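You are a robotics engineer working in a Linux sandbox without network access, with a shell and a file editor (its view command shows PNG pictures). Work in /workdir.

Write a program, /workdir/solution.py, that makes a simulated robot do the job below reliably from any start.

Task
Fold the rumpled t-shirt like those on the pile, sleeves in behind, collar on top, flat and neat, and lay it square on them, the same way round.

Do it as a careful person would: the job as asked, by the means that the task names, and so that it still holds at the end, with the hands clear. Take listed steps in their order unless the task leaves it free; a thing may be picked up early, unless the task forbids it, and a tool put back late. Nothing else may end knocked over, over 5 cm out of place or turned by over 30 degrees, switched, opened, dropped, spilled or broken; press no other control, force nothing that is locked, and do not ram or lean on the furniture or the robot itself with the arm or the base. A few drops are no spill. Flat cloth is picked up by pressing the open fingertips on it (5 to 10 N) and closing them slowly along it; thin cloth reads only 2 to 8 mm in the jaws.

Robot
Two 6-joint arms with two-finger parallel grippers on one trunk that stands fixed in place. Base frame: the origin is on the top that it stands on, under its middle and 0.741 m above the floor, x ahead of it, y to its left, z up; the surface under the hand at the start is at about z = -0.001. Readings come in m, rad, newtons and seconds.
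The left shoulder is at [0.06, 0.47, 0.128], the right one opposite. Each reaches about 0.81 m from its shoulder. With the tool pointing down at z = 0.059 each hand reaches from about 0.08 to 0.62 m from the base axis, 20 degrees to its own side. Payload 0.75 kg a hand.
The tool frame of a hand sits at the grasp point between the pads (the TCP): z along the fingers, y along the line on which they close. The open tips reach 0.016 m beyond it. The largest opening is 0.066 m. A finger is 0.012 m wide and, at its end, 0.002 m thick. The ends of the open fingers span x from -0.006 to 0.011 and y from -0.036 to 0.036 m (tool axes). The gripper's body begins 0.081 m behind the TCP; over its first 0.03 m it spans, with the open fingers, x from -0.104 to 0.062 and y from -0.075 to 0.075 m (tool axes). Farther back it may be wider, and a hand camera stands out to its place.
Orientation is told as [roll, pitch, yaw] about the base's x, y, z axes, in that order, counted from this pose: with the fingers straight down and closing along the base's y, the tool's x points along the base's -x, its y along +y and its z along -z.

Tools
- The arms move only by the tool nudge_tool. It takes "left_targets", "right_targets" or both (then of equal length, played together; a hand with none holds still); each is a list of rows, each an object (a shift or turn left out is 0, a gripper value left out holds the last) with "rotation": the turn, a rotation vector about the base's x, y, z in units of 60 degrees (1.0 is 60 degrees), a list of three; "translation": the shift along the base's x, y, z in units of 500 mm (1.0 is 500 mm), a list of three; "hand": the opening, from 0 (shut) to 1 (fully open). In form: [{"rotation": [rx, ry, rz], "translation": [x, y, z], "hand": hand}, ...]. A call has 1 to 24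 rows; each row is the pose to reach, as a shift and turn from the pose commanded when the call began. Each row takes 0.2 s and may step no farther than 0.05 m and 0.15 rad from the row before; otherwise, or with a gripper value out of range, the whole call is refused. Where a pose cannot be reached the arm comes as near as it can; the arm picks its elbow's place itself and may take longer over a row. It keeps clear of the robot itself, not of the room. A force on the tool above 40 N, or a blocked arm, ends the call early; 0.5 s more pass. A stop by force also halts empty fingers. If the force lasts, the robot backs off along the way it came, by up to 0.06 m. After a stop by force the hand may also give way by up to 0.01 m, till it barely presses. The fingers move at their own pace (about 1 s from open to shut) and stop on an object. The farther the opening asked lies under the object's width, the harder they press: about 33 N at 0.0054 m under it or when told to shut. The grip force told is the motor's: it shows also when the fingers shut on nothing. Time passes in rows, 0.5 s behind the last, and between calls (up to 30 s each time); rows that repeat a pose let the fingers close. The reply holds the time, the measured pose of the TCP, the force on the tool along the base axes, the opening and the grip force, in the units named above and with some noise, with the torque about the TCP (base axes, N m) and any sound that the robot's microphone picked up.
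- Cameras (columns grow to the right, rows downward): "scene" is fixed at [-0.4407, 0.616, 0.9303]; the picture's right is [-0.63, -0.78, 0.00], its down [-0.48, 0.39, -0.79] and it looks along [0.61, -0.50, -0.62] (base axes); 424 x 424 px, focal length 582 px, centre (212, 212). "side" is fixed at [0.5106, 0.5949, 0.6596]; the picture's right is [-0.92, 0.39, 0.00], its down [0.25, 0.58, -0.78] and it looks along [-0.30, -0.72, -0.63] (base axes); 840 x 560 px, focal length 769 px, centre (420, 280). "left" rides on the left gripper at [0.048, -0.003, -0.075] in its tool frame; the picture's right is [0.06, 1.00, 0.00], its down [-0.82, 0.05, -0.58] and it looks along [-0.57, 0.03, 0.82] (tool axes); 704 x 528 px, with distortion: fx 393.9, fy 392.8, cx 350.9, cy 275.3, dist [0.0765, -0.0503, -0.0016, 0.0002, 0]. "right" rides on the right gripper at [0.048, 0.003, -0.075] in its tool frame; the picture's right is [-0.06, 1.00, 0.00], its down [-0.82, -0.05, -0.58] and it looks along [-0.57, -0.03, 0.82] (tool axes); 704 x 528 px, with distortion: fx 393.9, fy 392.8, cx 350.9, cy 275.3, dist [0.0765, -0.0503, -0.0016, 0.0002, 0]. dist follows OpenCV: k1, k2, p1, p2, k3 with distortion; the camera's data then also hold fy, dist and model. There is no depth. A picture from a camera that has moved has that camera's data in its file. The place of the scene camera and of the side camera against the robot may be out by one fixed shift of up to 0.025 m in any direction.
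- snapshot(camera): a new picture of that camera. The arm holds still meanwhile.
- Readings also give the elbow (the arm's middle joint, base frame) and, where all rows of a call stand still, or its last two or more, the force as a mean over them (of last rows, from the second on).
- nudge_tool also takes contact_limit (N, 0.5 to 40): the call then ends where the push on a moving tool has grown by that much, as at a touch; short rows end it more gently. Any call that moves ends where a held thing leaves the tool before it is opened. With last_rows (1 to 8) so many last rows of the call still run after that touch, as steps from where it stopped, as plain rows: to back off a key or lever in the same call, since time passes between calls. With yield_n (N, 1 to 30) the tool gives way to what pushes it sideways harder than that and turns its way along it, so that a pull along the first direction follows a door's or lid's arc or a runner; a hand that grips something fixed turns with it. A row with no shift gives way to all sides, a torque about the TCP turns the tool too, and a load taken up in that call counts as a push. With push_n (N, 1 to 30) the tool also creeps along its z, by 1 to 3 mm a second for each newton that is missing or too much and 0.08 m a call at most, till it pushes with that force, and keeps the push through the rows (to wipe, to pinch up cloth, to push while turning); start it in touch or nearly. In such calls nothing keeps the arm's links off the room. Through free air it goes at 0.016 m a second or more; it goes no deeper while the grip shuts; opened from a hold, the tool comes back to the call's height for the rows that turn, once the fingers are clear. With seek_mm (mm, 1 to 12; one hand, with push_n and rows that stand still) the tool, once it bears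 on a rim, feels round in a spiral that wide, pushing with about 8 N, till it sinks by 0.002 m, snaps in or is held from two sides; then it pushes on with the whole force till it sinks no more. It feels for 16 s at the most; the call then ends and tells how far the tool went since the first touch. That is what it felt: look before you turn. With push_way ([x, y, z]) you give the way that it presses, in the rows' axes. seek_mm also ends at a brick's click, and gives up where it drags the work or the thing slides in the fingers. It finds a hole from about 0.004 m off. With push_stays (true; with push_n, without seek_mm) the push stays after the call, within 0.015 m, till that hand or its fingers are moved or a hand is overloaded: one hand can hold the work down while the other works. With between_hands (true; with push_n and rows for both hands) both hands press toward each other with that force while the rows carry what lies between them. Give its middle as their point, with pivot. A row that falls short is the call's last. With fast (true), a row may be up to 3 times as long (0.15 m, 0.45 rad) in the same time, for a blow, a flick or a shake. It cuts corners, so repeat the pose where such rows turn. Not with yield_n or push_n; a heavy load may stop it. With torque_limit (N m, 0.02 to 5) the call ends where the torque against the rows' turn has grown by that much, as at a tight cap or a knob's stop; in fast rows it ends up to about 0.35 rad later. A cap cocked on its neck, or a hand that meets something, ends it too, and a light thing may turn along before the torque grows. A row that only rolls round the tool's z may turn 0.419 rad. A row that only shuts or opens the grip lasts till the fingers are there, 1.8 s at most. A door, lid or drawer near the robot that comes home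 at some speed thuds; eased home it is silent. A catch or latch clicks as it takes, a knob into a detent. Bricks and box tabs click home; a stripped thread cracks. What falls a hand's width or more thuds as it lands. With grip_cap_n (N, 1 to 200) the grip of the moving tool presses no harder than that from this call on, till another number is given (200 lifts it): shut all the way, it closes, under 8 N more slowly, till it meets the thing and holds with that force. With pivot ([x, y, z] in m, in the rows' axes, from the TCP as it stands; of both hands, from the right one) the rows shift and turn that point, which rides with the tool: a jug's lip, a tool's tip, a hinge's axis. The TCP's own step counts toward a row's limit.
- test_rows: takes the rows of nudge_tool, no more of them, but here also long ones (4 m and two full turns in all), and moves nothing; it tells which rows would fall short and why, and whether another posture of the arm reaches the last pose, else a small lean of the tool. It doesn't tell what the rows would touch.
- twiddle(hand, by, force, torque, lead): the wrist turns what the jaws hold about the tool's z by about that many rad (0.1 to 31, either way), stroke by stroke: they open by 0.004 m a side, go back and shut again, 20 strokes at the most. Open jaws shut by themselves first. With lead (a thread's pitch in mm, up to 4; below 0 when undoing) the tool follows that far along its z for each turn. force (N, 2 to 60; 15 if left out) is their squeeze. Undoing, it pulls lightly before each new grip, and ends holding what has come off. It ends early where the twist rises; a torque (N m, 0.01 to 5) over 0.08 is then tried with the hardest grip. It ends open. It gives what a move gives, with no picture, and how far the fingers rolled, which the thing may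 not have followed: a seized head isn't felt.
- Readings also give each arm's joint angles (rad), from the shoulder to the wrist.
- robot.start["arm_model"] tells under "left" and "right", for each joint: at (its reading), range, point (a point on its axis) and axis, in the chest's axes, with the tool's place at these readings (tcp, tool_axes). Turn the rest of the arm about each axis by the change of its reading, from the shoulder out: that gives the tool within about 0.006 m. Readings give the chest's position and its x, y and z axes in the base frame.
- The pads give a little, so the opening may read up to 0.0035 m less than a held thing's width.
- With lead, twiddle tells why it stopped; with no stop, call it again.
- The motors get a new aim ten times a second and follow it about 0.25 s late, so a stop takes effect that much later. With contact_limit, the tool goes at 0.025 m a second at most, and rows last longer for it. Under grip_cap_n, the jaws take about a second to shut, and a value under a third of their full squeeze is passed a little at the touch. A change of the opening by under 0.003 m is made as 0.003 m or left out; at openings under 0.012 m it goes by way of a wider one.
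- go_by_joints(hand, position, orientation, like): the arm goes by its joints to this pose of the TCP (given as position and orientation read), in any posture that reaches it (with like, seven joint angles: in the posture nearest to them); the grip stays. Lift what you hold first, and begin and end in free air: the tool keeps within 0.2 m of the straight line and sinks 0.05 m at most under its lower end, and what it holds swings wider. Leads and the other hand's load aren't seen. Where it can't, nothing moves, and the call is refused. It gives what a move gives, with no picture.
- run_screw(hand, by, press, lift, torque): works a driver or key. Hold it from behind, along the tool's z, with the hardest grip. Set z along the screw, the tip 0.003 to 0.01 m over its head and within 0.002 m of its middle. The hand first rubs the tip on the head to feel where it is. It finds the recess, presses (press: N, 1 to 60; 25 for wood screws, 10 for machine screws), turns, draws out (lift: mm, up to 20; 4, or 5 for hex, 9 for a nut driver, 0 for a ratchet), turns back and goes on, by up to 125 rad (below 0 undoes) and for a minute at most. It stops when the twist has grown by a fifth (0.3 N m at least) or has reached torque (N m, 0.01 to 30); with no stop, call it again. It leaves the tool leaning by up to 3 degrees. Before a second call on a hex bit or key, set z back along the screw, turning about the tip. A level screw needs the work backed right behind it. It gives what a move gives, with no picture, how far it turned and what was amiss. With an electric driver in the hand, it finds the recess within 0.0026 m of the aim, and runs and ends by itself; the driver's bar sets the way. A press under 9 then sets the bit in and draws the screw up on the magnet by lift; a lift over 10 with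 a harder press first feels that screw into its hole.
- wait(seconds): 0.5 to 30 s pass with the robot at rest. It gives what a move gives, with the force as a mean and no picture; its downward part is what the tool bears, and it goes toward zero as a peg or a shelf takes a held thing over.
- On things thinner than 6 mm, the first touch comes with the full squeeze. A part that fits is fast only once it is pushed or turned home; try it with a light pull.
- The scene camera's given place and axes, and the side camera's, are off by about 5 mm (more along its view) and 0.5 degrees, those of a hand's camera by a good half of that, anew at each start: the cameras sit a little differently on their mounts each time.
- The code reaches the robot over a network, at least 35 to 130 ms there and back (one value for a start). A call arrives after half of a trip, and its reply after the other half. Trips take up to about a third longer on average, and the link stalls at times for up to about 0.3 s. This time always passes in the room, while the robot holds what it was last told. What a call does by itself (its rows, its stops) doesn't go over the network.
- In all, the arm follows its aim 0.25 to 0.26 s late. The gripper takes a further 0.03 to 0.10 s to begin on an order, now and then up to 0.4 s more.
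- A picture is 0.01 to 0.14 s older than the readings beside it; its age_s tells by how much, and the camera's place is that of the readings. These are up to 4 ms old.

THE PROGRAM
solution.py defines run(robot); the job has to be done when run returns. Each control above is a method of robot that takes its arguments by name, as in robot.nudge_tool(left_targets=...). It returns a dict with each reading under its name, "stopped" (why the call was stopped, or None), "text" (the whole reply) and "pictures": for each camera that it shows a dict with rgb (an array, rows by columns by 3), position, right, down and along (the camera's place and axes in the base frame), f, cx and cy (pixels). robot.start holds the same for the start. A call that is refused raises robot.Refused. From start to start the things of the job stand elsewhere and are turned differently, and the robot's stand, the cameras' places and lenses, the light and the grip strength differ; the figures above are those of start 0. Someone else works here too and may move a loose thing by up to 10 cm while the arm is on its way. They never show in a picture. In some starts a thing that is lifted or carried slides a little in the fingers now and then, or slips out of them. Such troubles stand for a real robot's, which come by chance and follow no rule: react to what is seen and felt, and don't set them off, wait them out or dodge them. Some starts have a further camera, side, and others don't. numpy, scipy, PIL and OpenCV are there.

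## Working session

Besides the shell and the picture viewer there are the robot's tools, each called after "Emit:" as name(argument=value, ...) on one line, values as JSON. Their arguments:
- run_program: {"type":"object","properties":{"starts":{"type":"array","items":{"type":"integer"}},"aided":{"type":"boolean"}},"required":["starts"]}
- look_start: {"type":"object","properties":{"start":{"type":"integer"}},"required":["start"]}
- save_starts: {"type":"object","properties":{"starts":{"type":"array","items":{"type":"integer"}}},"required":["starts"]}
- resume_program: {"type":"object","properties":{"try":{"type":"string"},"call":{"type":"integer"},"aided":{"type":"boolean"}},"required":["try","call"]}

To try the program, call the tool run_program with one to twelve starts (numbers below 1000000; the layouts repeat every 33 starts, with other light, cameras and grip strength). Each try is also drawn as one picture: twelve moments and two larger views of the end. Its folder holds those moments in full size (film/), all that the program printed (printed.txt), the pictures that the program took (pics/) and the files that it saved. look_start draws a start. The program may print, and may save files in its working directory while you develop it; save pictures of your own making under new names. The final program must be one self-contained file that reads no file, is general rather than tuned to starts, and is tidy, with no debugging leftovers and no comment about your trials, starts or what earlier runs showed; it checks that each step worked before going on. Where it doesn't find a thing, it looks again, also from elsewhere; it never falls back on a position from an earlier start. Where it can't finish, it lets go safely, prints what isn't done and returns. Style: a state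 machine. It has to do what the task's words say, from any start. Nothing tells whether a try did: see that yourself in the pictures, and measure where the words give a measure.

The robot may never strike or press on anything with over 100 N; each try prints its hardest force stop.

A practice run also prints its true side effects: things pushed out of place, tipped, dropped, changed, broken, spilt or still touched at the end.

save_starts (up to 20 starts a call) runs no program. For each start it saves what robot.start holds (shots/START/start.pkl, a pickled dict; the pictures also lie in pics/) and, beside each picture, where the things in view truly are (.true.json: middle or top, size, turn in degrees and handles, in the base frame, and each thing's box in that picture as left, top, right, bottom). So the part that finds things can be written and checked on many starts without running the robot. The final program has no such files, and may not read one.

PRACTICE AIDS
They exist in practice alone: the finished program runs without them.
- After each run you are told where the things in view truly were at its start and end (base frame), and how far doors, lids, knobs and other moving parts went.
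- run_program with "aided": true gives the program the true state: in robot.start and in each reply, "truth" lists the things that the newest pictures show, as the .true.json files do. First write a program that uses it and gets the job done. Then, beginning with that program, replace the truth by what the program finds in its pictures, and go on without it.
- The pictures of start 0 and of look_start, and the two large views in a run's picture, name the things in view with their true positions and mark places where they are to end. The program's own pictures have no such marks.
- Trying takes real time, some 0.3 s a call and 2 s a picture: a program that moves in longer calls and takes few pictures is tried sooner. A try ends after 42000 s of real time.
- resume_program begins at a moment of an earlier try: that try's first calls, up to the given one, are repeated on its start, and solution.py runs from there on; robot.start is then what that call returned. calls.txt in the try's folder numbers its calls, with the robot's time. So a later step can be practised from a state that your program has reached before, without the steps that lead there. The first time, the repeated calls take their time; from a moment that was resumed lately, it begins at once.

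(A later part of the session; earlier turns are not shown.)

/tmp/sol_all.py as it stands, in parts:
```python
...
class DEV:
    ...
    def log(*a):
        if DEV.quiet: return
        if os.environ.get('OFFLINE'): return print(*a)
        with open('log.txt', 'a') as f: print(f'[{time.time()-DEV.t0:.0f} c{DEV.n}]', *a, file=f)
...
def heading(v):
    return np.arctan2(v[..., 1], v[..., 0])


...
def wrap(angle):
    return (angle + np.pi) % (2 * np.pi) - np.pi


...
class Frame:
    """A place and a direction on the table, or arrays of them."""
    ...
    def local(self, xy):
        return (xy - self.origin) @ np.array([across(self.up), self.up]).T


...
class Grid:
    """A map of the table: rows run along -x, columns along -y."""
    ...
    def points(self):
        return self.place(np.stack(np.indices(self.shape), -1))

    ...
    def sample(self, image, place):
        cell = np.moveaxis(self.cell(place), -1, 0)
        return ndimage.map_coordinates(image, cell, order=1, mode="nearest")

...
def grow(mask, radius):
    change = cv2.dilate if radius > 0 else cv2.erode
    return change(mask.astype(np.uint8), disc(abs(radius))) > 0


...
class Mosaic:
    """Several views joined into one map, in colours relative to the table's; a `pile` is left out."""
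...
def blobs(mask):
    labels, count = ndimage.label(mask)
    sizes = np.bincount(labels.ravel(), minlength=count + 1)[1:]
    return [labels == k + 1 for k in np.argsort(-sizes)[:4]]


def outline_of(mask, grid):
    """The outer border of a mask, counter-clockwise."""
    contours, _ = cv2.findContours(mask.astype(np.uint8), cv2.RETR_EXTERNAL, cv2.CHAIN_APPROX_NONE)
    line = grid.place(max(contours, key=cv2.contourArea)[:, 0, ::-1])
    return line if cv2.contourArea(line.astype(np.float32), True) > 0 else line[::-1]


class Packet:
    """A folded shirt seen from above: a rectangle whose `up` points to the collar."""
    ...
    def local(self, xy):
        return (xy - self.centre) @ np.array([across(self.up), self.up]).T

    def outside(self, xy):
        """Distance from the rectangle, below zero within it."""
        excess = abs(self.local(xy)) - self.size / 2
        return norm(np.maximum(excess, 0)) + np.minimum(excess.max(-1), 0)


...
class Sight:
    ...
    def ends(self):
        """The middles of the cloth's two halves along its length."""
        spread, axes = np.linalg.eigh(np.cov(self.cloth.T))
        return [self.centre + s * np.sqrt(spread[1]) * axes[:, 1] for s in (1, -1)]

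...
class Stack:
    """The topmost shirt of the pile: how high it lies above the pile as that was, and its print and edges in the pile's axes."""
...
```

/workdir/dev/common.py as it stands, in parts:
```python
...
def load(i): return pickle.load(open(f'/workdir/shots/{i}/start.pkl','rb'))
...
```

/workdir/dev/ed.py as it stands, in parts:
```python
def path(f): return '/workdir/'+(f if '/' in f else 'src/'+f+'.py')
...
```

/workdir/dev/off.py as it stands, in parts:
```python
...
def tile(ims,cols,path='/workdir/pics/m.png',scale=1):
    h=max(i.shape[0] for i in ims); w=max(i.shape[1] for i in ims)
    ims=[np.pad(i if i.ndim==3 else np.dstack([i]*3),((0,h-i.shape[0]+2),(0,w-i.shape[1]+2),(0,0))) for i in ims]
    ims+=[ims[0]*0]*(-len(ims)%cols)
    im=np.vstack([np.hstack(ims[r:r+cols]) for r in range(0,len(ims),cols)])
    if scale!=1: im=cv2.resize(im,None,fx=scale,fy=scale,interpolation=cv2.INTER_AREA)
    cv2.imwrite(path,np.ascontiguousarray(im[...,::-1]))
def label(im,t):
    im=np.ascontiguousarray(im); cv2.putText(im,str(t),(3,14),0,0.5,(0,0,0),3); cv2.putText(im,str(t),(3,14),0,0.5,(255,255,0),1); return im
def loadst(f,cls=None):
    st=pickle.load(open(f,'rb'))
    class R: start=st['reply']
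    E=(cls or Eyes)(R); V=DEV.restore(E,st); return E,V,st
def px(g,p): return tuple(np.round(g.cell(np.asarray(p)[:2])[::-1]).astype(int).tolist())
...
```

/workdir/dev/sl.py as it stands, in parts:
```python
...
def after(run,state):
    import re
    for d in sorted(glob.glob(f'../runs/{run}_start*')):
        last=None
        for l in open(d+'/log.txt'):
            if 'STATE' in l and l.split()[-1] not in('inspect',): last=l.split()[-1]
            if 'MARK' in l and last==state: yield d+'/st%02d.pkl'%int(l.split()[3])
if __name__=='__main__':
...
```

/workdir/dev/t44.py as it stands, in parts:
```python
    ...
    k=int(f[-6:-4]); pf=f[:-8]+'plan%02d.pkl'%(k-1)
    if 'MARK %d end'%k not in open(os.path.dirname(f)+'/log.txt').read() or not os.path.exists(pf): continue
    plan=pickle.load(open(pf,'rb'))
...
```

View /workdir/pics/m.png

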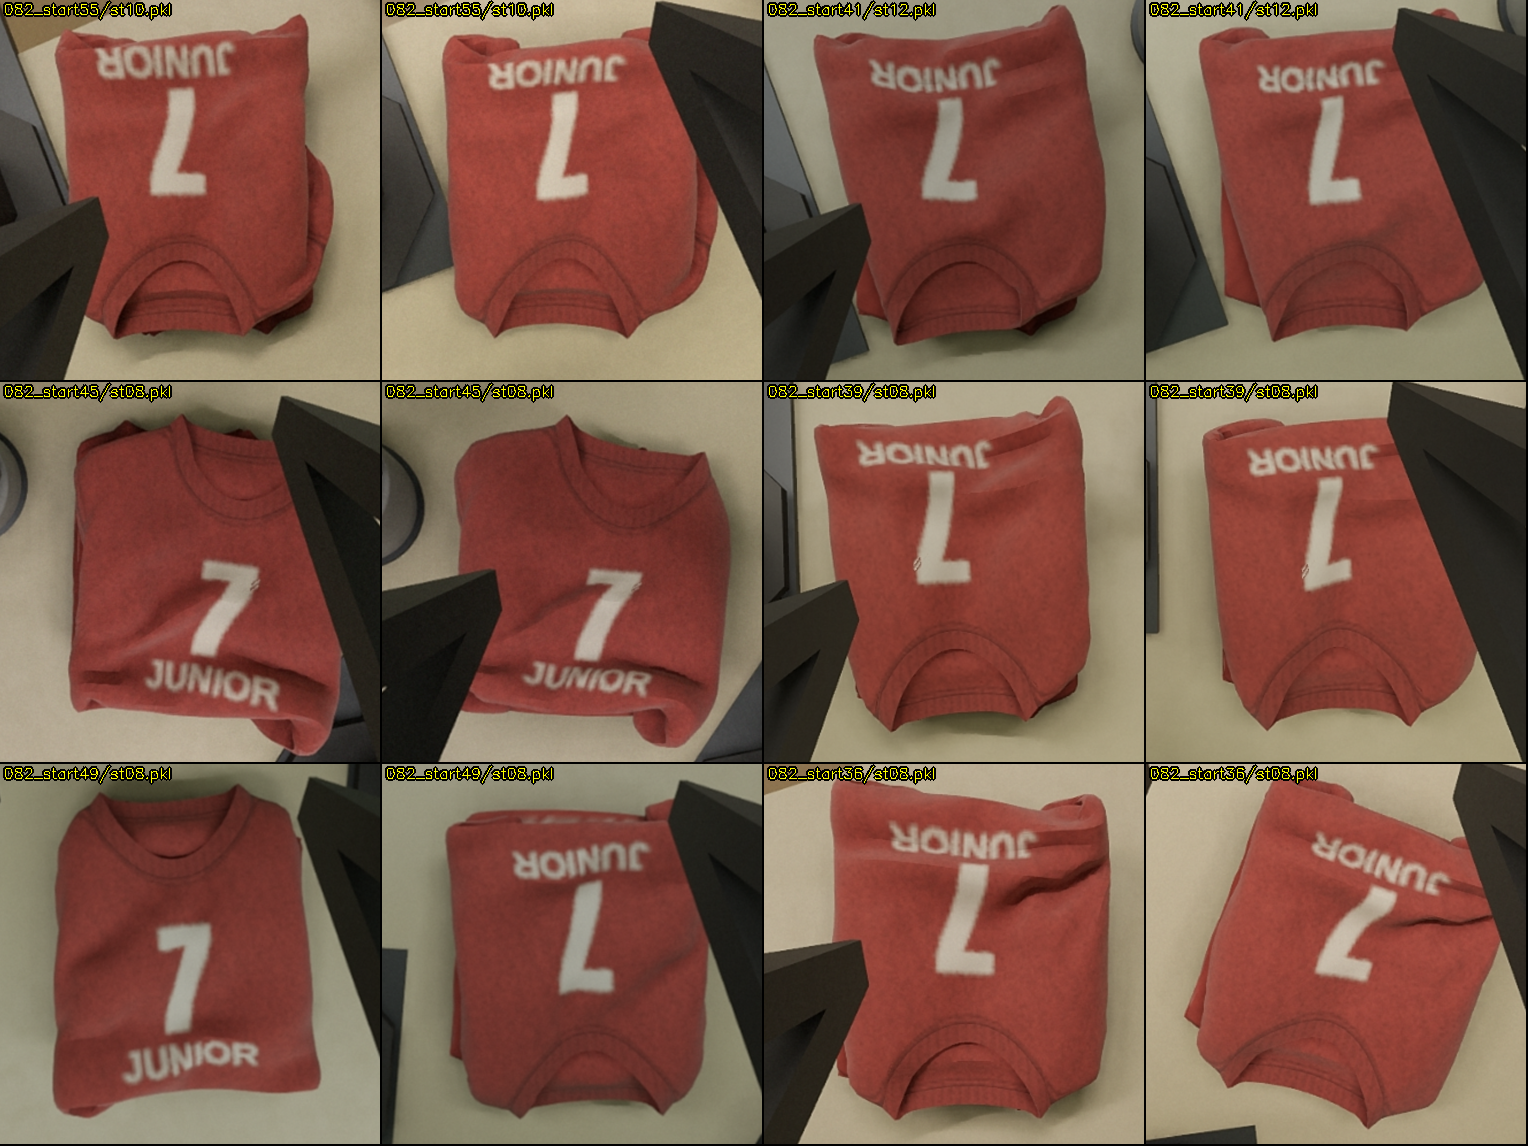

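```bash
cd /workdir && cat src/d_hands.py && tail -14 runs/082_start45/moves.txt | cut -c1-260
```

```text
# ---------------------------------------------------------------- pinching and carrying

HOVER = 0.075
NEARLY_TOUCHING = 0.008
PRESS = 5
THINNEST_GRIP = 0.0008
SAG = 0.022
# The hand may lean from the attitude asked for: a lattice of further splay and tilt.
LEANS = 0.2 * np.array([[i + j / 2, j * 0.866] for i in range(-12, 13) for j in range(-12, 13)])
LEANS = np.array(sorted(LEANS[norm(LEANS) < 1.9], key=norm))
NEXT_LEANS = norm(LEANS[:, None] - LEANS).argsort(1)[:, :7]
PINCH_LEANS = (LEANS[:, 1] == 0) & (norm(LEANS) < 0.85)


class Hold:
    """A pinch and the way that it is carried.

    `track` has rows of the fingertips' x, y and height over the table, of their turn about the vertical,
    of their tilt, which swings them towards the heading `inward`, and of their splay, which swings them to the
    right of it. Its first row is the pinch. The fingers close along `inward` turned by `twist`.
    `stiffness` tells how much splay and tilt matter on the way, `cost` how much worse this hold is than others.
    `deeper` tells how each row moves if the pinch is shifted into the cloth; by default it turns with the hand."""

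    def __init__(self, inward, track, twist=0.0, cost=0.0, opening=0.03, deeper=None, stiffness=(0.02, 0.02)):
        self.inward, self.twist, self.cost, self.opening, self.stiffness = inward, twist, cost, opening, stiffness
        self.track = np.pad(np.asarray(track, float), ((0, 0), (0, 6 - len(track[0]))))
        self.deeper = way(inward + self.track[:, 3]) if deeper is None else deeper

    def adapt(self, room, misses):
        """After misses, take a bigger bite with the outer finger lower. Keep the fingertips from straddling a plate's edge."""
        self.opening += 0.008 * min(misses, 2)
        self.track[0, 4] = self.track[0, 4] or 0.25 * (misses % 2)
        tips = self.track[0, :2] + np.outer([0.5, -0.5], self.opening * way(self.inward + self.twist))
        for depth, aside in product(0.004 * np.arange(min(misses, 3), 9), (0, 1, -1)):
            shifts = depth * (np.cos(aside) * self.deeper + np.sin(aside) * across(self.deeper))
            steps = room.off_plates(tips + shifts[0])
            if steps.min() > 0.012 or steps.max() < -0.005:
                self.track[:, :2] += shifts
                self.cost += 50 * depth
                return
        self.cost += 3


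def twisted(inward, track, slack=1.0, **details):
    """The choice of holds whose fingers close up to `slack` off the heading `inward`."""
    return [Hold(inward, track, twist, 0.5 * abs(twist), **details) for twist in slack * np.linspace(-1, 1, 5)]


def crowding(gap):
    return (np.maximum(0.025 - gap, 0) / 0.02) ** 2


def postures(arm, tips, axes, room):
    """For fingertips and tool axes: the joints, the arm's spheres, and the strain, infinite where impossible."""
    rise = 0.0085 * abs(axes[..., 2, 0]) + SAG * norm(tips[..., :2] - arm.shoulder[:2]) ** 2
    q, reached = arm.solve(tips - axes @ [0.0025, 0, TIP] + rise[..., None] * UP, axes)
    reached &= norm(tips[..., :2]) > POST_FOOT + 0.015
    spheres, strain = np.zeros(reached.shape + (len(ARM_RADII), 3), np.float32), np.full(reached.shape, np.inf)
    spheres[reached] = arm.spheres(q[reached])
    gap = room.gap_to(spheres[reached])
    stretched = (np.maximum([0.78, 0.4] - q[reached][:, [2, 4]], 0) / 0.25) ** 2
    strain[reached] = np.where(gap > 0, crowding(gap) + stretched.sum(1), np.inf)
    return q, spheres, strain


class Reach:
    """One arm's way of doing a hold, with the hand rolled by a given angle."""

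    def __init__(self, arm, hold, roll, room):
        self.arm, self.hold, self.room = arm, hold, room
        track = np.vstack([hold.track[:1], hold.track])
        track[:2, 2] += [HOVER, NEARLY_TOUCHING + hold.opening / 2 * abs(np.sin(track[0, 4]))]
        track[:2, 2] += (PILE_HEIGHT + 0.008) * (room.pile.outside(track[0, :2]) < 0)
        track[:, 2] += PLATE_HEIGHT * (room.off_plates(track[:, :2]) < 0.015)
        self.tips = track[:, :3] + room.table * UP
        self.angles, self.roll = track[:, 3:] + [hold.inward, 0, 0], roll
        self.leaning = np.array([(0, 0), (2, 2)] + [hold.stiffness] * (len(track) - 3) + [(0.7, 1)]) @ LEANS.T ** 2
        strain = self.lattice(slice(2), PINCH_LEANS)[2].max(0) + self.leaning[1, PINCH_LEANS]
        self.pinch_cost = hold.cost + strain.min()
        self.choices = None

    def postures(self, tips, angles, leans):
        turn, tilt, splay = np.moveaxis(angles, -1, 0)
        axes = tool_axes(turn, tilt + leans[..., 1]) @ rot_z(-self.hold.twist) @ rot_x(splay + leans[..., 0])
        return postures(self.arm, tips, axes @ rot_z(self.roll), self.room)

    def lattice(self, rows, leans):
        return self.postures(self.tips[rows, None], self.angles[rows, None], LEANS[leans])

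    def route(self, other=None):
        """Choose a lean for each row, clear of the other arm's spheres if given. Returns the cost."""
        self.choices = self.choices or self.lattice(slice(None), slice(None))
        q, spheres, strain = self.choices
        cost = 0.3 * strain + self.leaning
        if other is not None:
            rows, leans = np.nonzero(np.isfinite(cost))
            cost[rows, leans] += 0.3 * crowding(gap_between(spheres[rows, leans], other[rows]) - 0.005)
        total, steps = np.where(PINCH_LEANS, cost[0] + cost[1] + 0.7 * strain[1], np.inf), []
        for row in range(2, len(cost)):
            jump = abs(q[row, :, None] - q[row - 1, NEXT_LEANS]).max(-1)
            options = total[NEXT_LEANS] + np.where(jump < 1.0, 0.3 * jump ** 2, np.inf)
            steps.append(NEXT_LEANS[np.arange(len(LEANS)), options.argmin(1)])
            total = options.min(1) + cost[row]
        self.cost = self.hold.cost + total.min()
        picks = [total.argmin()]
        for step in steps[::-1]:
            picks.insert(0, step[picks[0]])
        rough = LEANS[picks[:1] + picks]
        for width in (2.0, 1.0, 0.1):
            leans = ndimage.gaussian_filter1d(rough, width, axis=0, mode="nearest")
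            leans[:2] = rough[:2]
            self.leans = leans  #DEV
            self.joints, self.spheres, smooth = self.postures(self.tips, self.angles, leans)
            if smooth.max() < strain[np.arange(1, len(cost)), picks].max() + 0.4:
                break
        return self.cost


def reaches(arm, holds, room):
    """An arm's ways of doing one of some holds, the best first."""
    ways = [Reach(arm, hold, roll, room) for hold in holds for roll in (np.pi / 2, -np.pi / 2)]
    return sorted((reach for reach in ways if reach.pinch_cost < np.inf), key=lambda reach: reach.pinch_cost)


def best_route(ways, other=None):
    best = None
    for reach in ways:
        if best is not None and reach.pinch_cost + 0.5 * (best.cost - best.pinch_cost) > best.cost + 0.01:
            break
        if reach.route(other) < (np.inf if best is None else best.cost):
            best = reach
    return best


class Hands(Mover):
    """Pinches cloth and carries it along planned tracks."""

    misses = 0

    def plan(self, choices):
        """Reaches for one arm or for both, given each one's choice of holds; None if there are none."""
        for hold in sum(choices.values(), []):
            hold.adapt(self.room, self.misses)
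        ways = [reaches(arm, holds, self.room) for arm, holds in choices.items()]
        if not all(ways):
            return None
        if len(ways) == 1:
            reach = best_route(ways[0])
            return reach and [reach]
        ways.sort(key=lambda found: -found[0].pinch_cost)
        last = best_route(ways[0])
        for turn in (1, 0, 1, 0):
            reach = last and best_route(ways[turn], last.spheres)
            if reach and gap_between(reach.spheres, last.spheres).min() > (0.012 if turn else 0.002):
                return [reach, last]
            last = reach
        return None

    def hover(self, plan):
        self.rest([arm for arm in self.arms if arm not in [reach.arm for reach in plan]])
        self.travel({r.arm: r.joints[0] for r in plan}, hand=plan[0].hold.opening / FULL_OPENING)

    def pinch(self, plan):
        """Press the fingertips on the cloth, more firmly after a miss, and shut them. Tells whether every hand has cloth."""
        arms = [reach.arm for reach in plan]
        self.play({r.arm: [(r.joints[0] + f * (r.joints[1] - r.joints[0]), r.arm.hand) for f in (0.45, 0.75, 0.9, 1)]
                   for r in plan})
        self.play({r.arm: [(r.joints[1], r.arm.hand)] * 7 for r in plan},
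                  push_n=PRESS + 2 * min(self.misses, 2), push_way=[0, 0, -1])
        DEV.shots(self, arms)  #DEV
        self.play({arm: [(arm.joints, 0.0)] for arm in arms})
        # Jaws that meet a thick bunch squeeze only gently, till they are shut a second time from nearly closed.
        weak = [arm for arm in arms if self.reply[arm.name + "_finger_force"] < 13 and self.opening(arm) < 0.0055]
        for hand in (0.09, 0.0) if weak else ():
            self.play({arm: [(arm.joints, hand)] for arm in weak})
        DEV.log('pinch', len(weak), [self.opening(arm) for arm in arms])  #DEV
        self.misses = 0 if self.holding(arms) else self.misses + 1
        return not self.misses

    def holding(self, arms):
        return all(self.opening(arm) > THINNEST_GRIP for arm in arms)

    def carry(self, plan):
        """Follow the tracks. Tells whether the cloth is still held at their end."""
        arrived = self.play({r.arm: [(q, 0.0) for q in r.joints[2:]] for r in plan})
        return arrived and self.holding([r.arm for r in plan])

    def let_go(self, arms, opening=0.02):
        hand = opening / FULL_OPENING
        paths = {}
        for arm in arms:
            place, axes = arm.pose
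            paths[arm] = [(arm.joints, hand)]
            for back, rise in ((0.02, 0.0), (0.04, 0.005), (0.05, 0.04)):
                q = arm.inverse(place + rise * UP - back * axes[:, 2], axes)
                clear = q is not None and self.room.clearance(arm, q) > -0.005
                paths[arm].append((q if clear else paths[arm][-1][0], hand))
        self.play(paths)

    def withdraw(self):
        """Open the hands, and take them up and away."""
        busy = [arm for arm in self.arms if arm.hand < 1]
        if busy:
            self.let_go(busy, 0.03)
        self.rest(self.arms)


def effort(plan):
    return np.inf if plan is None else sum(reach.cost for reach in plan)


def spaced(corners, step=0.04):
    """Rows along a polyline of tracks' states."""
    corners = np.asarray(corners, float)
    rows = [corners[0]]
    for a, b in zip(corners, corners[1:]):
        count = int(np.ceil(max(norm((b - a)[:3]) / step, norm((b - a)[3:]) / 0.14, 0.1)))
        rows += [a + k / count * (b - a) for k in range(1, count + 1)]
    return np.array(rows)


[1733 c202] t 367.8 21 {} | l [0.082 0.051 0.095] err [-0.  2. -2.] F [0.3, -1.7, 2.9] op 0.67 0.0438 0.0 | r [ 0.073 -0.078  0.097] err [ 1. -3. -1.] F [0.1, 1.5, 3.8] op 0.67 0.0436 0.0 left joints allow a turn about the tool's z of: [1.047, -5.061] right jo
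[1748 c205] t 369.4 4 {} | l [0.084 0.053 0.034] err [-2.  1. -2.] F [-0.1, -1.7, 4.1] op 0.67 0.0438 0.0 | r [ 0.072 -0.077  0.037] err [-1. -1. -1.] F [0.1, 1.7, 3.9] op 0.67 0.0436 0.0 left joints allow a turn about the tool's z of: [0.698, -5.411] right jo
[1780 c206] t 371.3 7 {'push_n': 5, 'push_way': [0, 0, -1]} | l [0.084 0.053 0.034] err [ -1.   1. -13.] F [0.7, 7.7, 12.3] op 0.67 0.0442 1.1 | r [ 0.072 -0.077  0.037] err [ -1.  -1. -11.] F [-0.2, -0.6, 2.7] op 0.67 0.0434 0.0 left joints allow a turn about
[1903 c209] t 377.1 1 {} | l [0.084 0.053 0.017] err [-0.  0.  3.] F [-0.9, 0.6, 6.4] op 0.00 0.0042 32.5 | r [ 0.072 -0.077  0.023] err [ 0. -1.  4.] F [-1.2, -0.1, 3.7] op 0.00 0.0066 9.0 left joints allow a turn about the tool's z of: [0.524, -5.585] right 
[1994 c210] t 381.6 19 {} | l [0.147 0.121 0.295] err [ 0.  0. -5.] F [3.3, -6.3, 2.3] op 0.00 0.0034 33.5 | r [ 0.176 -0.021  0.301] err [ 1. -1. -4.] F [-2.7, -6.0, -5.0] op 0.00 0.0054 5.1 left joints allow a turn about the tool's z of: [2.793, -3.142] righ
[2076 c211] t 386.9 24 {} | l [-0.218  0.177  0.28 ] err [ 2.  3. -6.] F [7.7, 3.8, -2.1] op 0.00 0.0032 32.8 | r [-0.126  0.064  0.277] err [-1.  3. -5.] F [-0.7, -3.9, 0.7] op 0.00 0.0052 4.4 left joints allow a turn about the tool's z of: [4.538, -1.396] ri
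[2170 c212] t 392.3 24 {} | l [-0.013  0.301  0.092] err [-1.  1.  2.] F [-5.4, -1.7, -0.9] op 0.00 0.0032 33.4 | r [0.068 0.176 0.112] err [-4. -1. -4.] F [-2.0, -0.8, 2.4] op 0.00 0.005 4.5 left joints allow a turn about the tool's z of: [4.712, -1.222] righ
[2198 c213] t 394.3 4 {} | l [-0.036  0.32   0.171] err [ 2.  2. -4.] F [1.0, -0.3, -4.7] op 0.45 0.0304 0.0 | r [0.096 0.146 0.181] err [ -1.  -0. -24.] F [0.6, -0.1, -5.1] op 0.45 0.03 0.1 left joints allow a turn about the tool's z of: [4.712, -1.396] right
[2206 c214] t 398.1 15 {} | l [0.269 0.375 0.237] err [-3.  1. -2.] F [-2.5, 0.7, -2.6] op 1.00 0.066 0.0 | r [ 0.265 -0.382  0.242] err [0. 1. 4.] F [4.9, 2.3, 3.7] op 1.00 0.066 0.0 left joints allow a turn about the tool's z of: [2.967, -2.967] right joints
[2209 c217] t 402.6 12 {} | l [-0.088  0.111  0.312] err [ 2.  0. -9.] F [0.9, 6.8, -4.6] op 1.00 0.066 0.0 left joints allow a turn about the tool's z of: [5.236, -0.873]
[2211 c219] t 404.0 3 {} | l [-0.141  0.198  0.311] err [ 0. -4. -6.] F [-2.8, -5.0, 4.0] op 1.00 0.066 0.0 left joints allow a turn about the tool's z of: [5.411, -0.524]
[2212 c221] t 405.5 4 {} | l [-0.021  0.268  0.312] err [ 0. -2. -2.] F [-1.4, -2.7, 3.8] op 1.00 0.066 0.1 left joints allow a turn about the tool's z of: [5.061, -1.047]
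[2214 c223] t 406.7 3 {} | l [0.032 0.182 0.312] err [ 1.  3. -7.] F [-2.1, 3.6, -5.0] op 1.00 0.066 0.0 left joints allow a turn about the tool's z of: [4.712, -1.222]
[2216 c225] t 409.4 10 {} | l [0.269 0.375 0.237] err [ 2. -3. -3.] F [5.3, -2.9, 3.6] op 1.00 0.066 0.1 left joints allow a turn about the tool's z of: [2.967, -2.967]
```

```bash
cd /workdir && cat src/c_motion.py src/e_look.py
```

```text
# ---------------------------------------------------------------- the room

POST_FOOT, POST_FOOT_HEIGHT, POST_POLE = 0.05, 0.12, 0.018
PLATE_FRONT, PLATE_INNER, PLATE_HEIGHT, TURRET = 0.168, 0.36, 0.008, 0.097
PILE_HEIGHT = 0.04


class Trouble(Exception):
    """A step cannot be done from here."""


class Room:
    """What the hands have to keep clear of, as far as it is known."""

    def __init__(self):
        self.table = -0.005
        self.edges = []
        self.walls = []
        self.pile = None

    def on_table(self, xy):
        return np.min([offset - xy @ normal for normal, offset in self.edges], 0)

    def off_plates(self, xy):
        excess = np.stack([abs(xy[..., 0]) - PLATE_FRONT, PLATE_INNER - abs(xy[..., 1])], -1)
        return norm(np.maximum(excess, 0)) + np.minimum(excess.max(-1), 0)

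    def off_turrets(self, xy):
        return np.hypot(xy[..., 0] - 0.06, abs(xy[..., 1]) - 0.47) - TURRET

    def free(self, xy):
        """How far places on the table are from its edges and from all that stands on it."""
        gaps = [self.on_table(xy), self.off_plates(xy), norm(xy) - POST_FOOT]
        return np.min(gaps + ([self.pile.outside(xy)] if self.pile else []), 0)

    def clearance(self, arm, q):
        return self.gap_to(arm.spheres(q))

    def gap_to(self, centres):
        xy, z = centres[..., :2], centres[..., 2]
        blocks = [(norm(xy) - POST_FOOT, POST_FOOT_HEIGHT), (self.off_turrets(xy), 0.16)]
        sunk = np.where(np.arange(len(ARM_RADII)) == 0, 0.02, 0.0)
        if self.pile is not None:
            blocks.append((self.pile.outside(xy), self.pile.top - sunk))
        gaps = [np.hypot(np.maximum(beside, 0), np.maximum(z - top, 0)) for beside, top in blocks]
        # The arms pass the post only on its front side.
        gaps += [np.hypot(np.maximum(xy[..., 0], 0), xy[..., 1]) - POST_POLE, z - self.table + 0.01 + sunk]
        gaps += [offset - xy @ normal - 0.01 for normal, offset in self.walls]
        return (np.min(gaps, 0) - ARM_RADII).min(-1)


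def gap_between(a, b):
    """The least gap between two arms' spheres."""
    squares = (a * a).sum(-1)[..., None] + (b * b).sum(-1)[..., None, :] - 2 * a @ np.swapaxes(b, -1, -2)
    return (np.sqrt(abs(squares)) - ARM_RADII[:, None] - ARM_RADII).min((-1, -2))


def eye_joints(arm, eye, target, top):
    """Joints that put the hand camera at `eye`, facing `target`, the picture's top towards `top`."""
    along = unit(np.asarray(target) - eye)
    right = unit(np.cross(along, at(way(top), 0)))
    axes = np.stack([np.cross(right, along), right, along], 1) @ rot_y(CAMERA_TILT)
    return arm.inverse(eye - axes @ CAMERA_PLACE, axes)


class Mover(Rig):
    """Moves of the empty hands."""

    def __init__(self, robot):
        super().__init__(robot)
        self.room = Room()

    def other(self, arm):
        return self.left if arm is self.right else self.right

    def rest_joints(self, arm):
        place = np.array([0.27, 0.38 * arm.side, 0.24])
        return arm.inverse(place, tool_axes(arm.bearing(place)))

    def sweep(self, start, goal):
        """Postures on the straight way through joint space."""
        shares = np.linspace(0, 1, 9)
        count = 1
        for arm in goal:
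            poses = [arm.forward(start[arm] + f * (goal[arm] - start[arm])) for f in shares]
            for (p, r), (p2, r2) in zip(poses, poses[1:]):
                count = max(count, 8 * norm(p2 - p) / ROW_STEP, 8 * norm(rotvec(r2 @ r.T)) / ROW_TURN)
        count = int(np.ceil(count))
        return [{arm: start[arm] + k / count * (goal[arm] - start[arm]) for arm in goal} for k in range(1, count + 1)]

    def margin(self, posture):
        """The least gap of the moving arms to the room and to each other."""
        left, right = (posture.get(arm, arm.joints) for arm in self.arms)
        return min(gap_between(self.left.spheres(left), self.right.spheres(right)),
                   *(self.room.clearance(arm, q) for arm, q in posture.items()))

    def travel(self, goal, hand=1.0):
        """Go to these joints through free air, drawing the arms in on the way if need be."""
        start = {arm: arm.joints for arm in goal}
        floor = {arm: min(arm.pose[0][2], arm.forward(goal[arm])[0][2], 0.12) - 0.02 for arm in goal}

        def safety(path):
            return min(min(self.margin(step), *(arm.forward(q)[0][2] - floor[arm] for arm, q in step.items()))
                       for step in path)

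        needed = min(safety([start, goal]), 0.01) - 0.003
        path = self.sweep(start, goal)
        for facing, share in product((None, goal, start), (0.3, 0.6, 1.0)):
            if safety(path) >= needed:
                break
            middle = {arm: (1 - share) * (start[arm] + goal[arm]) / 2 + share * self.rest_joints(arm) for arm in goal}
            for arm in goal:
                middle[arm][[0, 5]] = (facing or middle)[arm][0], (start[arm][5] + goal[arm][5]) / 2
            path = max(path, self.sweep(start, middle) + self.sweep(middle, goal), key=safety)
        if safety(path) < needed: DEV.log('unsafe', round(safety(path), 3), round(needed, 3))  #DEV
        if safety(path) < needed - 0.015 or not self.play({arm: [(step[arm], hand) for step in path] for arm in goal}):
            raise Trouble("an arm's way is not free")

    def rest(self, arms):
        goal = {arm: self.rest_joints(arm) for arm in arms if norm(arm.joints - self.rest_joints(arm)) > 0.1}
        if goal:
            self.travel(goal)
        for arm in arms:
            if not arm.anchored:
                self.anchor(arm)

    def touch_table(self, arm, xy):
        """Set the shut fingertips lightly on the table. Returns the joints' readings there."""
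        axes = tool_axes(arm.bearing(xy))
        above, near = (arm.inverse(at(xy, self.room.table + z), axes) for z in (0.14, TIP + 0.022))
        self.travel({arm: above}, hand=0.0)
        self.play({arm: [(near, 0.0)]})
        self.play({arm: [(near, 0.0)] * 16}, push_n=4)
        joints = arm.read_joints(self.reply)
        self.play({arm: [(above, 0.0)]})
        return joints

    def vantage(self, arm, xy, height, turn):
        """Joints for a view of `xy` from as nearly above as can be; `turn` is the picture's top
        counted from the arm's own direction."""
        bearing = arm.bearing(xy)
        for back in np.arange(0, 0.4, 0.04):
            eye = at(xy - back * way(bearing), height)
            for top in turn + np.array([0, 0.3, -0.3]):
                q = eye_joints(arm, eye, at(xy, 0), bearing + top)
                if q is not None and q[4] > 0.3 and self.room.clearance(arm, q) > 0.025:
                    return q
        return None


# ---------------------------------------------------------------- looking

# Camera place, spot faced and heading of the picture's top, for the left arm; mirrored for the right.
OVERVIEW = (((0.25, 0.25, 0.50), (0.22, 0.20), -2.1), ((0.12, 0.20, 0.48), (0.00, 0.20), -2.27),
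            ((0.33, 0.17, 0.48), (0.40, 0.15), -1.57), ((0.27, 0.25, 0.47), (0.40, 0.22), -0.17))
WORK_AREA = ((-0.45, -0.7), (0.8, 0.7))
EYE_HEIGHT = 0.44


class Eyes(Hands):
    """Takes and joins the hand cameras' pictures."""

    def overview(self):
        self.rest(self.arms)
        views = []
        for eye, spot, top in OVERVIEW:
            self.travel({arm: eye_joints(arm, np.multiply(eye, [1, arm.side, 1]), at(spot, 0) * [1, arm.side, 1],
                                         top * arm.side) for arm in self.arms})
            views += [self.snapshot(arm) for arm in self.arms]
        self.rest(self.arms)
        return views

    def views_of(self, arm, wishes):
        """Pictures for rows of (spot, camera height, turn of the picture)."""
        self.rest([self.other(arm)])
        views = []
        for xy, height, turn in wishes:
            q = self.vantage(arm, xy, height, turn * arm.side)
            if q is not None:
                self.travel({arm: q})
                views.append(self.snapshot(arm))
        return views

    def views_over(self, spots, axis, height):
        """Pictures from above some spots, each by the nearer arm, with their free middle along the heading `axis`."""
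        views = []
        for arm in self.arms:
            wishes = [(xy, height, wrap(2 * (axis - arm.bearing(xy)) + arm.side) / 2 * arm.side - 0.5)
                      for xy in spots if (xy[1] > 0) == (arm is self.left)]
            if wishes:
                views += self.views_of(arm, wishes)
        return views

    def look(self, ends, height):
        """The shirt as it lies about two spots, with more pictures where a part of it is hidden."""
        axis = heading(ends[1] - ends[0])
        spots = [end + s * 0.06 * across(way(axis)) for end, order in zip(ends, (1, -1)) for s in (order, -order)]
        views = self.views_over(spots, axis, EYE_HEIGHT)
        sight = Sight(views, self.room, height)
        for turn in (1.0, -1.0, 0.5):
            if norm(sight.centre - np.mean(ends, 0)) > 0.07:
                spots = ends = sight.ends()
            elif len(sight.unseen) > 25:
                spots = [sight.unseen[norm(sight.unseen - np.median(sight.unseen, 0)).argmin()]]
            else:
                break
            views += self.views_over(spots, axis + turn, EYE_HEIGHT)
            sight = Sight(views, self.room, height)
        self.rest(self.arms)
        return sight

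    def still_lies(self, sight, reach):
        """Whether the cloth under a hovering hand lies as it was seen."""
        spot = reach.hold.track[0, :2]
        grid = Grid(spot - 0.07, spot + 0.07, 0.002)
        now = Mosaic([self.snapshot(reach.arm)], grid, self.room.table + sight.height, self.room.pile)
        before = sight.grid.sample(sight.mosaic.red.astype(np.float32), grid.points()) > 0.5
        changed = grow(now.seen & (now.red != before), -5)
        DEV.hover(now, before, changed)  #DEV
        return changed.sum() * grid.step ** 2 < 4e-4

    def look_at_pile(self):
        pile = self.room.pile
        spots = [Frame(pile.centre, pile.up)(u, v) for u, v in ((0.05, 0.07), (-0.05, 0.07), (-0.05, -0.07), (0.05, -0.07))]
        views = self.views_over(spots, heading(pile.up), 0.4)
        self.rest(self.arms)
        return views

    def measure_pile(self):
        """Find the pile again: from close by where it was, else in pictures of the whole table. Tells whether it was."""
        before, views = self.room.pile, self.look_at_pile()
        pile = find_pile(views, before.top, before)
        if pile is None or norm(pile.centre - before.centre) > 0.03:
            pile = find_pile(views + self.overview(), before.top, before)
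        self.room.pile = pile or before
        return pile is not None

    def map_room(self, views):
        mosaic = Mosaic(views, Grid(*WORK_AREA, 0.004), self.room.table)
        edges = find_edges(mosaic)
        self.room.edges = [(normal, offset) for normal, offset, _ in edges]
        self.room.walls = [(normal, offset) for normal, offset, wall in edges if wall]
        points = mosaic.grid.points()
        return points[grow(mosaic.red, -2) & (self.room.on_table(points) > 0) & (abs(points[..., 1]) < 0.55)]

    def survey(self):
        """Find the table and the pile, and calibrate the arms on what lies there."""
        views = self.overview()
        cloth = self.map_room(views)
        if len(cloth) < 500:
            raise Trouble("no shirts are to be seen")
        middles = cloth[[cloth[:, 1].argmax(), cloth[:, 1].argmin()]]
        for _ in range(10):
            nearest = norm(cloth[:, None] - middles).argmin(1)
            middles = np.array([cloth[nearest == k].mean(0) for k in (0, 1)])
        for arm, (own, far) in zip(self.arms, (middles, middles[::-1])):
            views += self.views_of(arm, [(own, 0.3, -2.0), (far, 0.4, -0.7), (far, 0.36, 1.0),
                                         (own, 0.4, 0.6), (own, 0.3, 2.0)])
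        calibrate(self.arms, views, [])
        touches = []
        for arm in self.arms[::-1]:
            self.rest([self.other(arm)])
            spots = Grid((-0.2, -0.3), (0.4, 0.3), 0.02).points().reshape(-1, 2)
            spots = spots[(abs(norm(spots - arm.shoulder[:2]) - 0.4) < 0.16) & (self.room.free(spots) > 0.04)]
            bare = np.array([norm(cloth[::5] - spot).min() for spot in spots])
            for spot in spots[np.argsort(0.1 * norm(spots - [0.27, 0]) - np.minimum(bare, 0.07))]:
                q = arm.inverse(at(spot, 0.02), tool_axes(arm.bearing(spot)))
                if q is not None and self.room.clearance(arm, q) > 0.03:
                    touches.append((arm, self.touch_table(arm, spot)))
                    break
        self.rest(self.arms)
        self.room.table = calibrate(self.arms, views, touches)[0]
        self.map_room(views)
        self.room.pile = find_pile(views, self.room.table + PILE_HEIGHT)
        return views
```

```bash
cd /workdir && sed -n '/^class Mosaic/,$p' src/b_vision.py
```

```text
class Mosaic:
    """Several views joined into one map, in colours relative to the table's; a `pile` is left out."""

    def __init__(self, views, grid, height, pile=None):
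        self.grid = grid
        points = grid.points()
        colour = np.zeros(grid.shape + (3,), np.float32)
        weight = np.zeros(grid.shape, np.float32)
        red_votes, bare_votes = np.zeros(grid.shape, int), np.zeros(grid.shape, int)
        for view in views:
            rgb, free = view.from_above(grid, height)
            relative = rgb.astype(np.float32) / view.table_colour()
            red = redness(relative * 160) > REDNESS
            dark = ~red & (relative.max(2) < 0.42)
            free &= ~grow(grow(dark, -0.008 / grid.step), 0.014 / grid.step)
            eye = view.pose()[0]
            if pile is not None:
                raised = points + (eye[:2] - points) * (pile.top - height) / (eye[2] - height)
                free &= np.minimum(pile.outside(points), pile.outside(raised)) > 0.016
            red_votes += free & red
            bare_votes += free & ~grow(grow(red, 0.008 / grid.step), -0.008 / grid.step) & ~dark
            distance = np.hypot(2.0 * norm(points - eye[:2]), eye[2])
            border = cv2.distanceTransform(free.astype(np.uint8), cv2.DIST_L2, 3) * grid.step
            share = (np.minimum(border / 0.04, 1) ** 2 * (0.4 / distance) ** 8).astype(np.float32)
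            colour += relative * share[..., None]
            weight += share
        self.seen = weight > 0
        self.colour = colour / np.maximum(weight, 1e-30)[..., None]
        self.red = self.seen & (redness(self.colour * 160) > REDNESS)
        self.red_in_all = (red_votes > 0) & (bare_votes * 6 < red_votes)


def find_edges(mosaic):
    """The table's long edges as (normal, offset, whether a wall rises there)."""
    grid = mosaic.grid
    shade = np.log(cv2.GaussianBlur(mosaic.colour, (0, 0), 1.0) + 0.02)
    points = grid.points()
    plates = (points[..., 0] < PLATE_FRONT + 0.02) & (abs(points[..., 1]) > PLATE_INNER - 0.02)
    usable = grow(mosaic.seen & ~grow(mosaic.red, 0.02 / grid.step) & ~plates, -4)
    layers = (shade[..., 1], 3 * (shade[..., 0] - shade[..., 1]), 2 * (shade[..., 1] - shade[..., 2]))
    offsets, run = np.arange(0.02, 0.76, 0.003), np.arange(-0.55, 0.55, 0.01)

    def contrast(normal):
        spots = offsets[:, None, None] * normal + run[:, None] * across(normal)
        valid = grid.sample(usable.astype(np.float32), spots) > 0.99
        steps = np.array([grid.sample(layer, spots + 0.006 * normal) - grid.sample(layer, spots - 0.006 * normal)
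                          for layer in layers])
        return abs((np.clip(steps, -0.15, 0.15) * valid).sum(2)).sum(0) / (valid.sum(1) + 15)

    angles = np.radians(np.arange(-32, 32, 0.7))
    ahead = np.array([contrast(way(a)) * (offsets > 0.2) for a in angles])
    behind = np.array([contrast(-way(a)) * (offsets < 0.45) for a in angles])
    best = np.argmax(ahead.max(1) + behind.max(1))
    edges = []
    for normal, scores in ((way(angles[best]), ahead[best]), (-way(angles[best]), behind[best])):
        strong = np.flatnonzero((scores >= ndimage.maximum_filter1d(scores, 7)) & (scores > 0.7 * scores.max()))
        offset = offsets[strong[0]] if scores.max() > 0.06 else 0.25
        beyond = usable & (points @ normal > offset + 0.03) & (abs(points[..., 1]) < 0.5)
        floor = beyond.sum() > 200 and np.median(layers[1][beyond]) > 0.15
        edges.append((normal, offset, not floor))
    return edges


def blobs(mask):
    labels, count = ndimage.label(mask)
    sizes = np.bincount(labels.ravel(), minlength=count + 1)[1:]
    return [labels == k + 1 for k in np.argsort(-sizes)[:4]]


def outline_of(mask, grid):
    """The outer border of a mask, counter-clockwise."""
    contours, _ = cv2.findContours(mask.astype(np.uint8), cv2.RETR_EXTERNAL, cv2.CHAIN_APPROX_NONE)
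    line = grid.place(max(contours, key=cv2.contourArea)[:, 0, ::-1])
    return line if cv2.contourArea(line.astype(np.float32), True) > 0 else line[::-1]


class Packet:
    """A folded shirt seen from above: a rectangle whose `up` points to the collar."""

    def __init__(self, mask, printed, grid, top):
        self.top = top
        line = outline_of(mask, grid)
        _, sides, angle = cv2.minAreaRect(line.astype(np.float32))
        up = way(np.radians(angle + 90 * (sides[1] > sides[0])))
        for _ in range(2):
            u, v = line @ across(up), line @ up
            middle = abs(v - (v.max() + v.min()) / 2) < 0.36 * np.ptp(v)
            flanks = [middle & (s * (u - u.mean()) > 0) for s in (-1, 1)]
            up = unit(up + np.mean([np.polyfit(v[k], u[k], 1)[0] for k in flanks]) * across(up))
        self.print_area = printed.sum() * grid.step ** 2
        print_place = grid.points()[printed if printed.any() else mask].mean(0)
        if (print_place - grid.points()[mask].mean(0)) @ up > 0:
            up = -up
        u, v = line @ across(up), line @ up
        low, high = np.percentile(np.c_[u, v], [2, 98], axis=0)
        self.up, self.size = up, high - low + grid.step
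        self.centre = (low + high) / 2 @ np.array([across(up), up])
        self.fill = mask.sum() * grid.step ** 2 / self.size.prod()
        self.print_middle = self.local(print_place)

    def local(self, xy):
        return (xy - self.centre) @ np.array([across(self.up), self.up]).T

    def outside(self, xy):
        """Distance from the rectangle, below zero within it."""
        excess = abs(self.local(xy)) - self.size / 2
        return norm(np.maximum(excess, 0)) + np.minimum(excess.max(-1), 0)


def find_pile(views, top, before=None):
    """The most rectangular patch of cloth at this height, near the pile as seen `before`; or None."""
    grid = Grid((-0.25, -0.56), (0.64, 0.56), 0.002)
    red = Mosaic(views, grid, top - 0.008).red
    solid = np.any([ndimage.binary_fill_holes(grow(grow(blob, 10), -10)) for blob in blobs(red)] + [red], 0)
    found = []
    for core in blobs(grow(solid, -0.045 / grid.step)):
        mask = blobs(grow(grow(solid & grow(core, 0.066 / grid.step), -3), 3))[0]
        found.append(Packet(mask, grow(mask, -4) & ~red, grid, top))
    DEV.log('pile', [(p.centre, p.size, round(p.fill, 2), round(p.print_area * 1e4)) for p in found])  #DEV
    found = [packet for packet in found if packet.fill > 0.8 and packet.size.min() > 0.12
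             and (before is None or norm(packet.centre - before.centre) < 0.13 and norm(packet.size - before.size) < 0.03)]
    return max(found, key=lambda packet: packet.fill, default=None)


def pile_is_gone(views, pile):
    """Whether the views show bare table where a good part of the pile was."""
    grid = Grid(pile.centre - 0.16, pile.centre + 0.16, 0.004)
    mosaic, points = Mosaic(views, grid, pile.top - 0.008), grid.points()
    below_shoulders = (pile.outside(points) < -0.008) & (pile.local(points)[..., 1] < 0.06)
    bare = grow(mosaic.seen & ~grow(grow(mosaic.red, 5), -5), -1) & below_shoulders
    return bare.sum() * grid.step ** 2 > 0.0025
```

```bash
cd /workdir/dev && cat > t50.py <<'E'
from off import *
# t50.py runs : cache hull + print of all end marks
out={}
if os.path.exists('/tmp/ends.pkl'): out=pickle.load(open('/tmp/ends.pkl','rb'))
for run in sys.argv[1:]:
  for d in sorted(glob.glob(f'/workdir/runs/{run}_start*')):
    for l in open(d+'/log.txt'):
        if 'MARK' in l and ' end ' in l:
            f=d+'/st%02d.pkl'%int(l.split('MARK')[1].split()[0]); key=f.split('runs/')[1].replace('_start',' ').replace('/st',':')[:-4]
            if key in out: continue
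            E,V,st=loadst(f); pile=E.room.pile; S=Stack(V,pile)
            grid=Grid(pile.centre - 0.2, pile.centre + 0.2, 0.002)
            def votes(height):
                mosaics = [Mosaic([view], grid, pile.top + height) for view in V]
                solid = [ndimage.binary_fill_holes(grow(grow(mosaic.red, 6), -6)) for mosaic in mosaics]
                return np.sum([(cloth, grow(mosaic.seen, -4) & ~cloth, grow(cloth, -3) & mosaic.seen & ~mosaic.red) for cloth, mosaic in zip(solid, mosaics)], 0).astype('u1')
            out[key]=dict(pile=pile.__dict__,top=votes(S.rise),mid=votes(0.02),truth=st['truth'],f=f,rise=S.rise)
pickle.dump(out,open('/tmp/ends.pkl','wb')); print(len(out))
E
time python t50.py 080 082
cat > t51.py <<'E'
from off import *
D=pickle.load(open('/tmp/ends.pkl','rb')); ims=[]
for key,d in D.items():
    pile=Packet.__new__(Packet); pile.__dict__.update(d['pile']); grid=Grid(pile.centre - 0.2, pile.centre + 0.2, 0.002); places=pile.local(grid.points())
    cloth,_,pale=d['top']; printed=pale/np.maximum(cloth,1)*(pile.outside(grid.points())<0.01)+1e-9
    mid=np.tensordot(printed,places)/printed.sum()
    up=printed*(places[...,1]>mid[1]); dv=np.tensordot(up,places)/up.sum()-mid
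    cloth,bare,_=d['mid']; hull=blobs(grow(grow((cloth>1)&(bare==0),-2),2))[0]
    top=Packet(hull,printed>0.5,grid,0); turn=np.degrees(wrap(heading(top.up)-heading(pile.up)))
    u,v=top.local(outline_of(hull,grid)).T; ears=[]
    for a,b,lim in ((u,v,0.085),(-u,v,0.085),(-v,u,0.075)):
        ears.append(a.max()-np.median(a[(a>0.03)&(abs(b)<lim)]))
    n=pile.local(np.array(d['truth']['neck'][:2])); c=pile.local(np.array(d['truth']['centre'][:2]))
    print(key,'turn hull %.0f print %.0f neck %.0f'%(turn,np.degrees(np.arctan2(*dv)),np.degrees(np.arctan2(*(n-c)))),'ears',np.round(np.array(ears)*1e3),'size',np.round(top.size*1e3),'off',np.round(pile.local(top.centre)*1e3),'fill %.2f'%top.fill,'neck',np.round(n*1e3),'mid',np.round(c*1e3))
    g=Grid((-0.15,-0.13),(0.15,0.13),0.002); p=g.points(); P=Frame(pile.centre,pile.up)(p[...,1],p[...,0])
    im=np.dstack([grid.sample((hull*140+printed*100).astype('f4'),P)]*3).astype('u1'); cv2.rectangle(im,px(g,(0.1145,0.0945)),px(g,(-0.1145,-0.0945)),(255,0,0)); ims.append(label(im,key))
tile(ims,8)
E
python t51.py
```

```text
25
080 34:10 turn hull 2 print 2 neck 6 ears [ 7. 13. 10.] size [213. 227.] off [ -2. -20.] fill 0.85 neck [17. 92.] mid [  5. -33.]
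080 34:11 turn hull 2 print 2 neck 5 ears [ 8. 12.  9.] size [213. 225.] off [ -2. -19.] fill 0.86 neck [16. 95.] mid [  5. -31.]
080 50:09 turn hull -1 print -6 neck -6 ears [6. 2. 6.] size [178. 224.] off [ 2. -9.] fill 0.91 neck [-14. 101.] mid [ -2. -24.]
080 51:09 turn hull -2 print -3 neck -3 ears [4. 9. 8.] size [183. 222.] off [ -2. -11.] fill 0.89 neck [ -4. 103.] mid [  3. -20.]
080 52:09 turn hull 1 print -8 neck -4 ears [ 4.  4. 16.] size [199. 229.] off [-11. -23.] fill 0.87 neck [-21.  86.] mid [-12. -36.]
080 52:10 turn hull 0 print -9 neck -5 ears [ 3.  5. 16.] size [200. 228.] off [-11. -22.] fill 0.87 neck [-23.  86.] mid [-13. -34.]
080 54:09 turn hull -5 print -4 neck -2 ears [ 5.  3. 17.] size [203. 232.] off [  1. -11.] fill 0.86 neck [ -1. 101.] mid [  3. -20.]
080 56:08 turn hull -1 print 3 neck 4 ears [ 3.  2. 18.] size [190. 225.] off [  8. -10.] fill 0.87 neck [ 24. 102.] mid [ 17. -15.]
080 59:11 turn hull 10 print -2 neck -6 ears [11.  3. 28.] size [189. 242.] off [  1. -27.] fill 0.81 neck [-17.  85.] mid [ -4. -31.]
080 61:09 turn hull -1 print 2 neck -2 ears [3. 5. 8.] size [210. 219.] off [ -4. -15.] fill 0.91 neck [-4. 90.] mid [ -1. -33.]
080 63:08 turn hull 2 print 5 neck -2 ears [ 2.  2. 13.] size [192. 221.] off [  5. -19.] fill 0.91 neck [-3. 91.] mid [  1. -28.]
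080 65:08 turn hull 0 print -0 neck -0 ears [2. 3. 4.] size [182. 221.] off [ -2. -16.] fill 0.94 neck [-6. 95.] mid [ -6. -27.]
080 76:12 turn hull -3 print -4 neck -7 ears [ 3.  2. 11.] size [186. 234.] off [  3. -24.] fill 0.89 neck [-7. 83.] mid [  8. -42.]
082 36:08 turn hull -1 print -1 neck 1 ears [2. 3. 8.] size [196. 225.] off [10. -2.] fill 0.90 neck [ 11. 106.] mid [  8. -17.]
082 37:08 turn hull 0 print -11 neck -9 ears [ 8.  2. 17.] size [193. 225.] off [-2. -9.] fill 0.87 neck [-23. 102.] mid [ -4. -16.]
082 39:08 turn hull 2 print 4 neck -2 ears [4. 3. 9.] size [192. 221.] off [ 5. -5.] fill 0.91 neck [ -3. 108.] mid [  1. -19.]
082 41:12 turn hull 4 print 4 neck -3 ears [ 5.  5. 13.] size [202. 227.] off [  9. -11.] fill 0.87 neck [ -2. 104.] mid [  5. -30.]
082 42:10 turn hull -1 print -2 neck -1 ears [ 2.  3. 19.] size [198. 226.] off [  2. -15.] fill 0.89 neck [ -1. 102.] mid [  1. -23.]
082 44:08 turn hull -0 print -1 neck 3 ears [4. 6. 5.] size [193. 221.] off [10. -1.] fill 0.92 neck [ 18. 112.] mid [ 12. -13.]
082 45:08 turn hull 2 print -9 neck -10 ears [ 3.  4. 23.] size [204. 230.] off [-15. -12.] fill 0.83 neck [-41. 104.] mid [-20. -17.]
082 47:08 turn hull 4 print 4 neck 2 ears [7. 4. 3.] size [198. 223.] off [7. 8.] fill 0.90 neck [  9. 124.] mid [ 3. -1.]
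082 48:09 turn hull -4 print -1 neck -1 ears [3. 6. 9.] size [199. 224.] off [-7.  2.] fill 0.90 neck [ -7. 113.] mid [ -6. -11.]
082 49:08 turn hull 4 print 4 neck 7 ears [ 4.  5. 14.] size [191. 225.] off [5. 0.] fill 0.89 neck [ 20. 117.] mid [ 5. -5.]
082 55:10 turn hull 2 print 1 neck -6 ears [12.  4. 15.] size [199. 226.] off [ 4. -9.] fill 0.86 neck [-15. 103.] mid [ -1. -26.]
082 73:20 turn hull 2 print 4 neck 1 ears [ 5.  7. 11.] size [184. 226.] off [ 1. -7.] fill 0.89 neck [ -5. 101.] mid [ -7. -27.]
real	0m18.714s
user	0m18.421s
sys	0m0.162s
```

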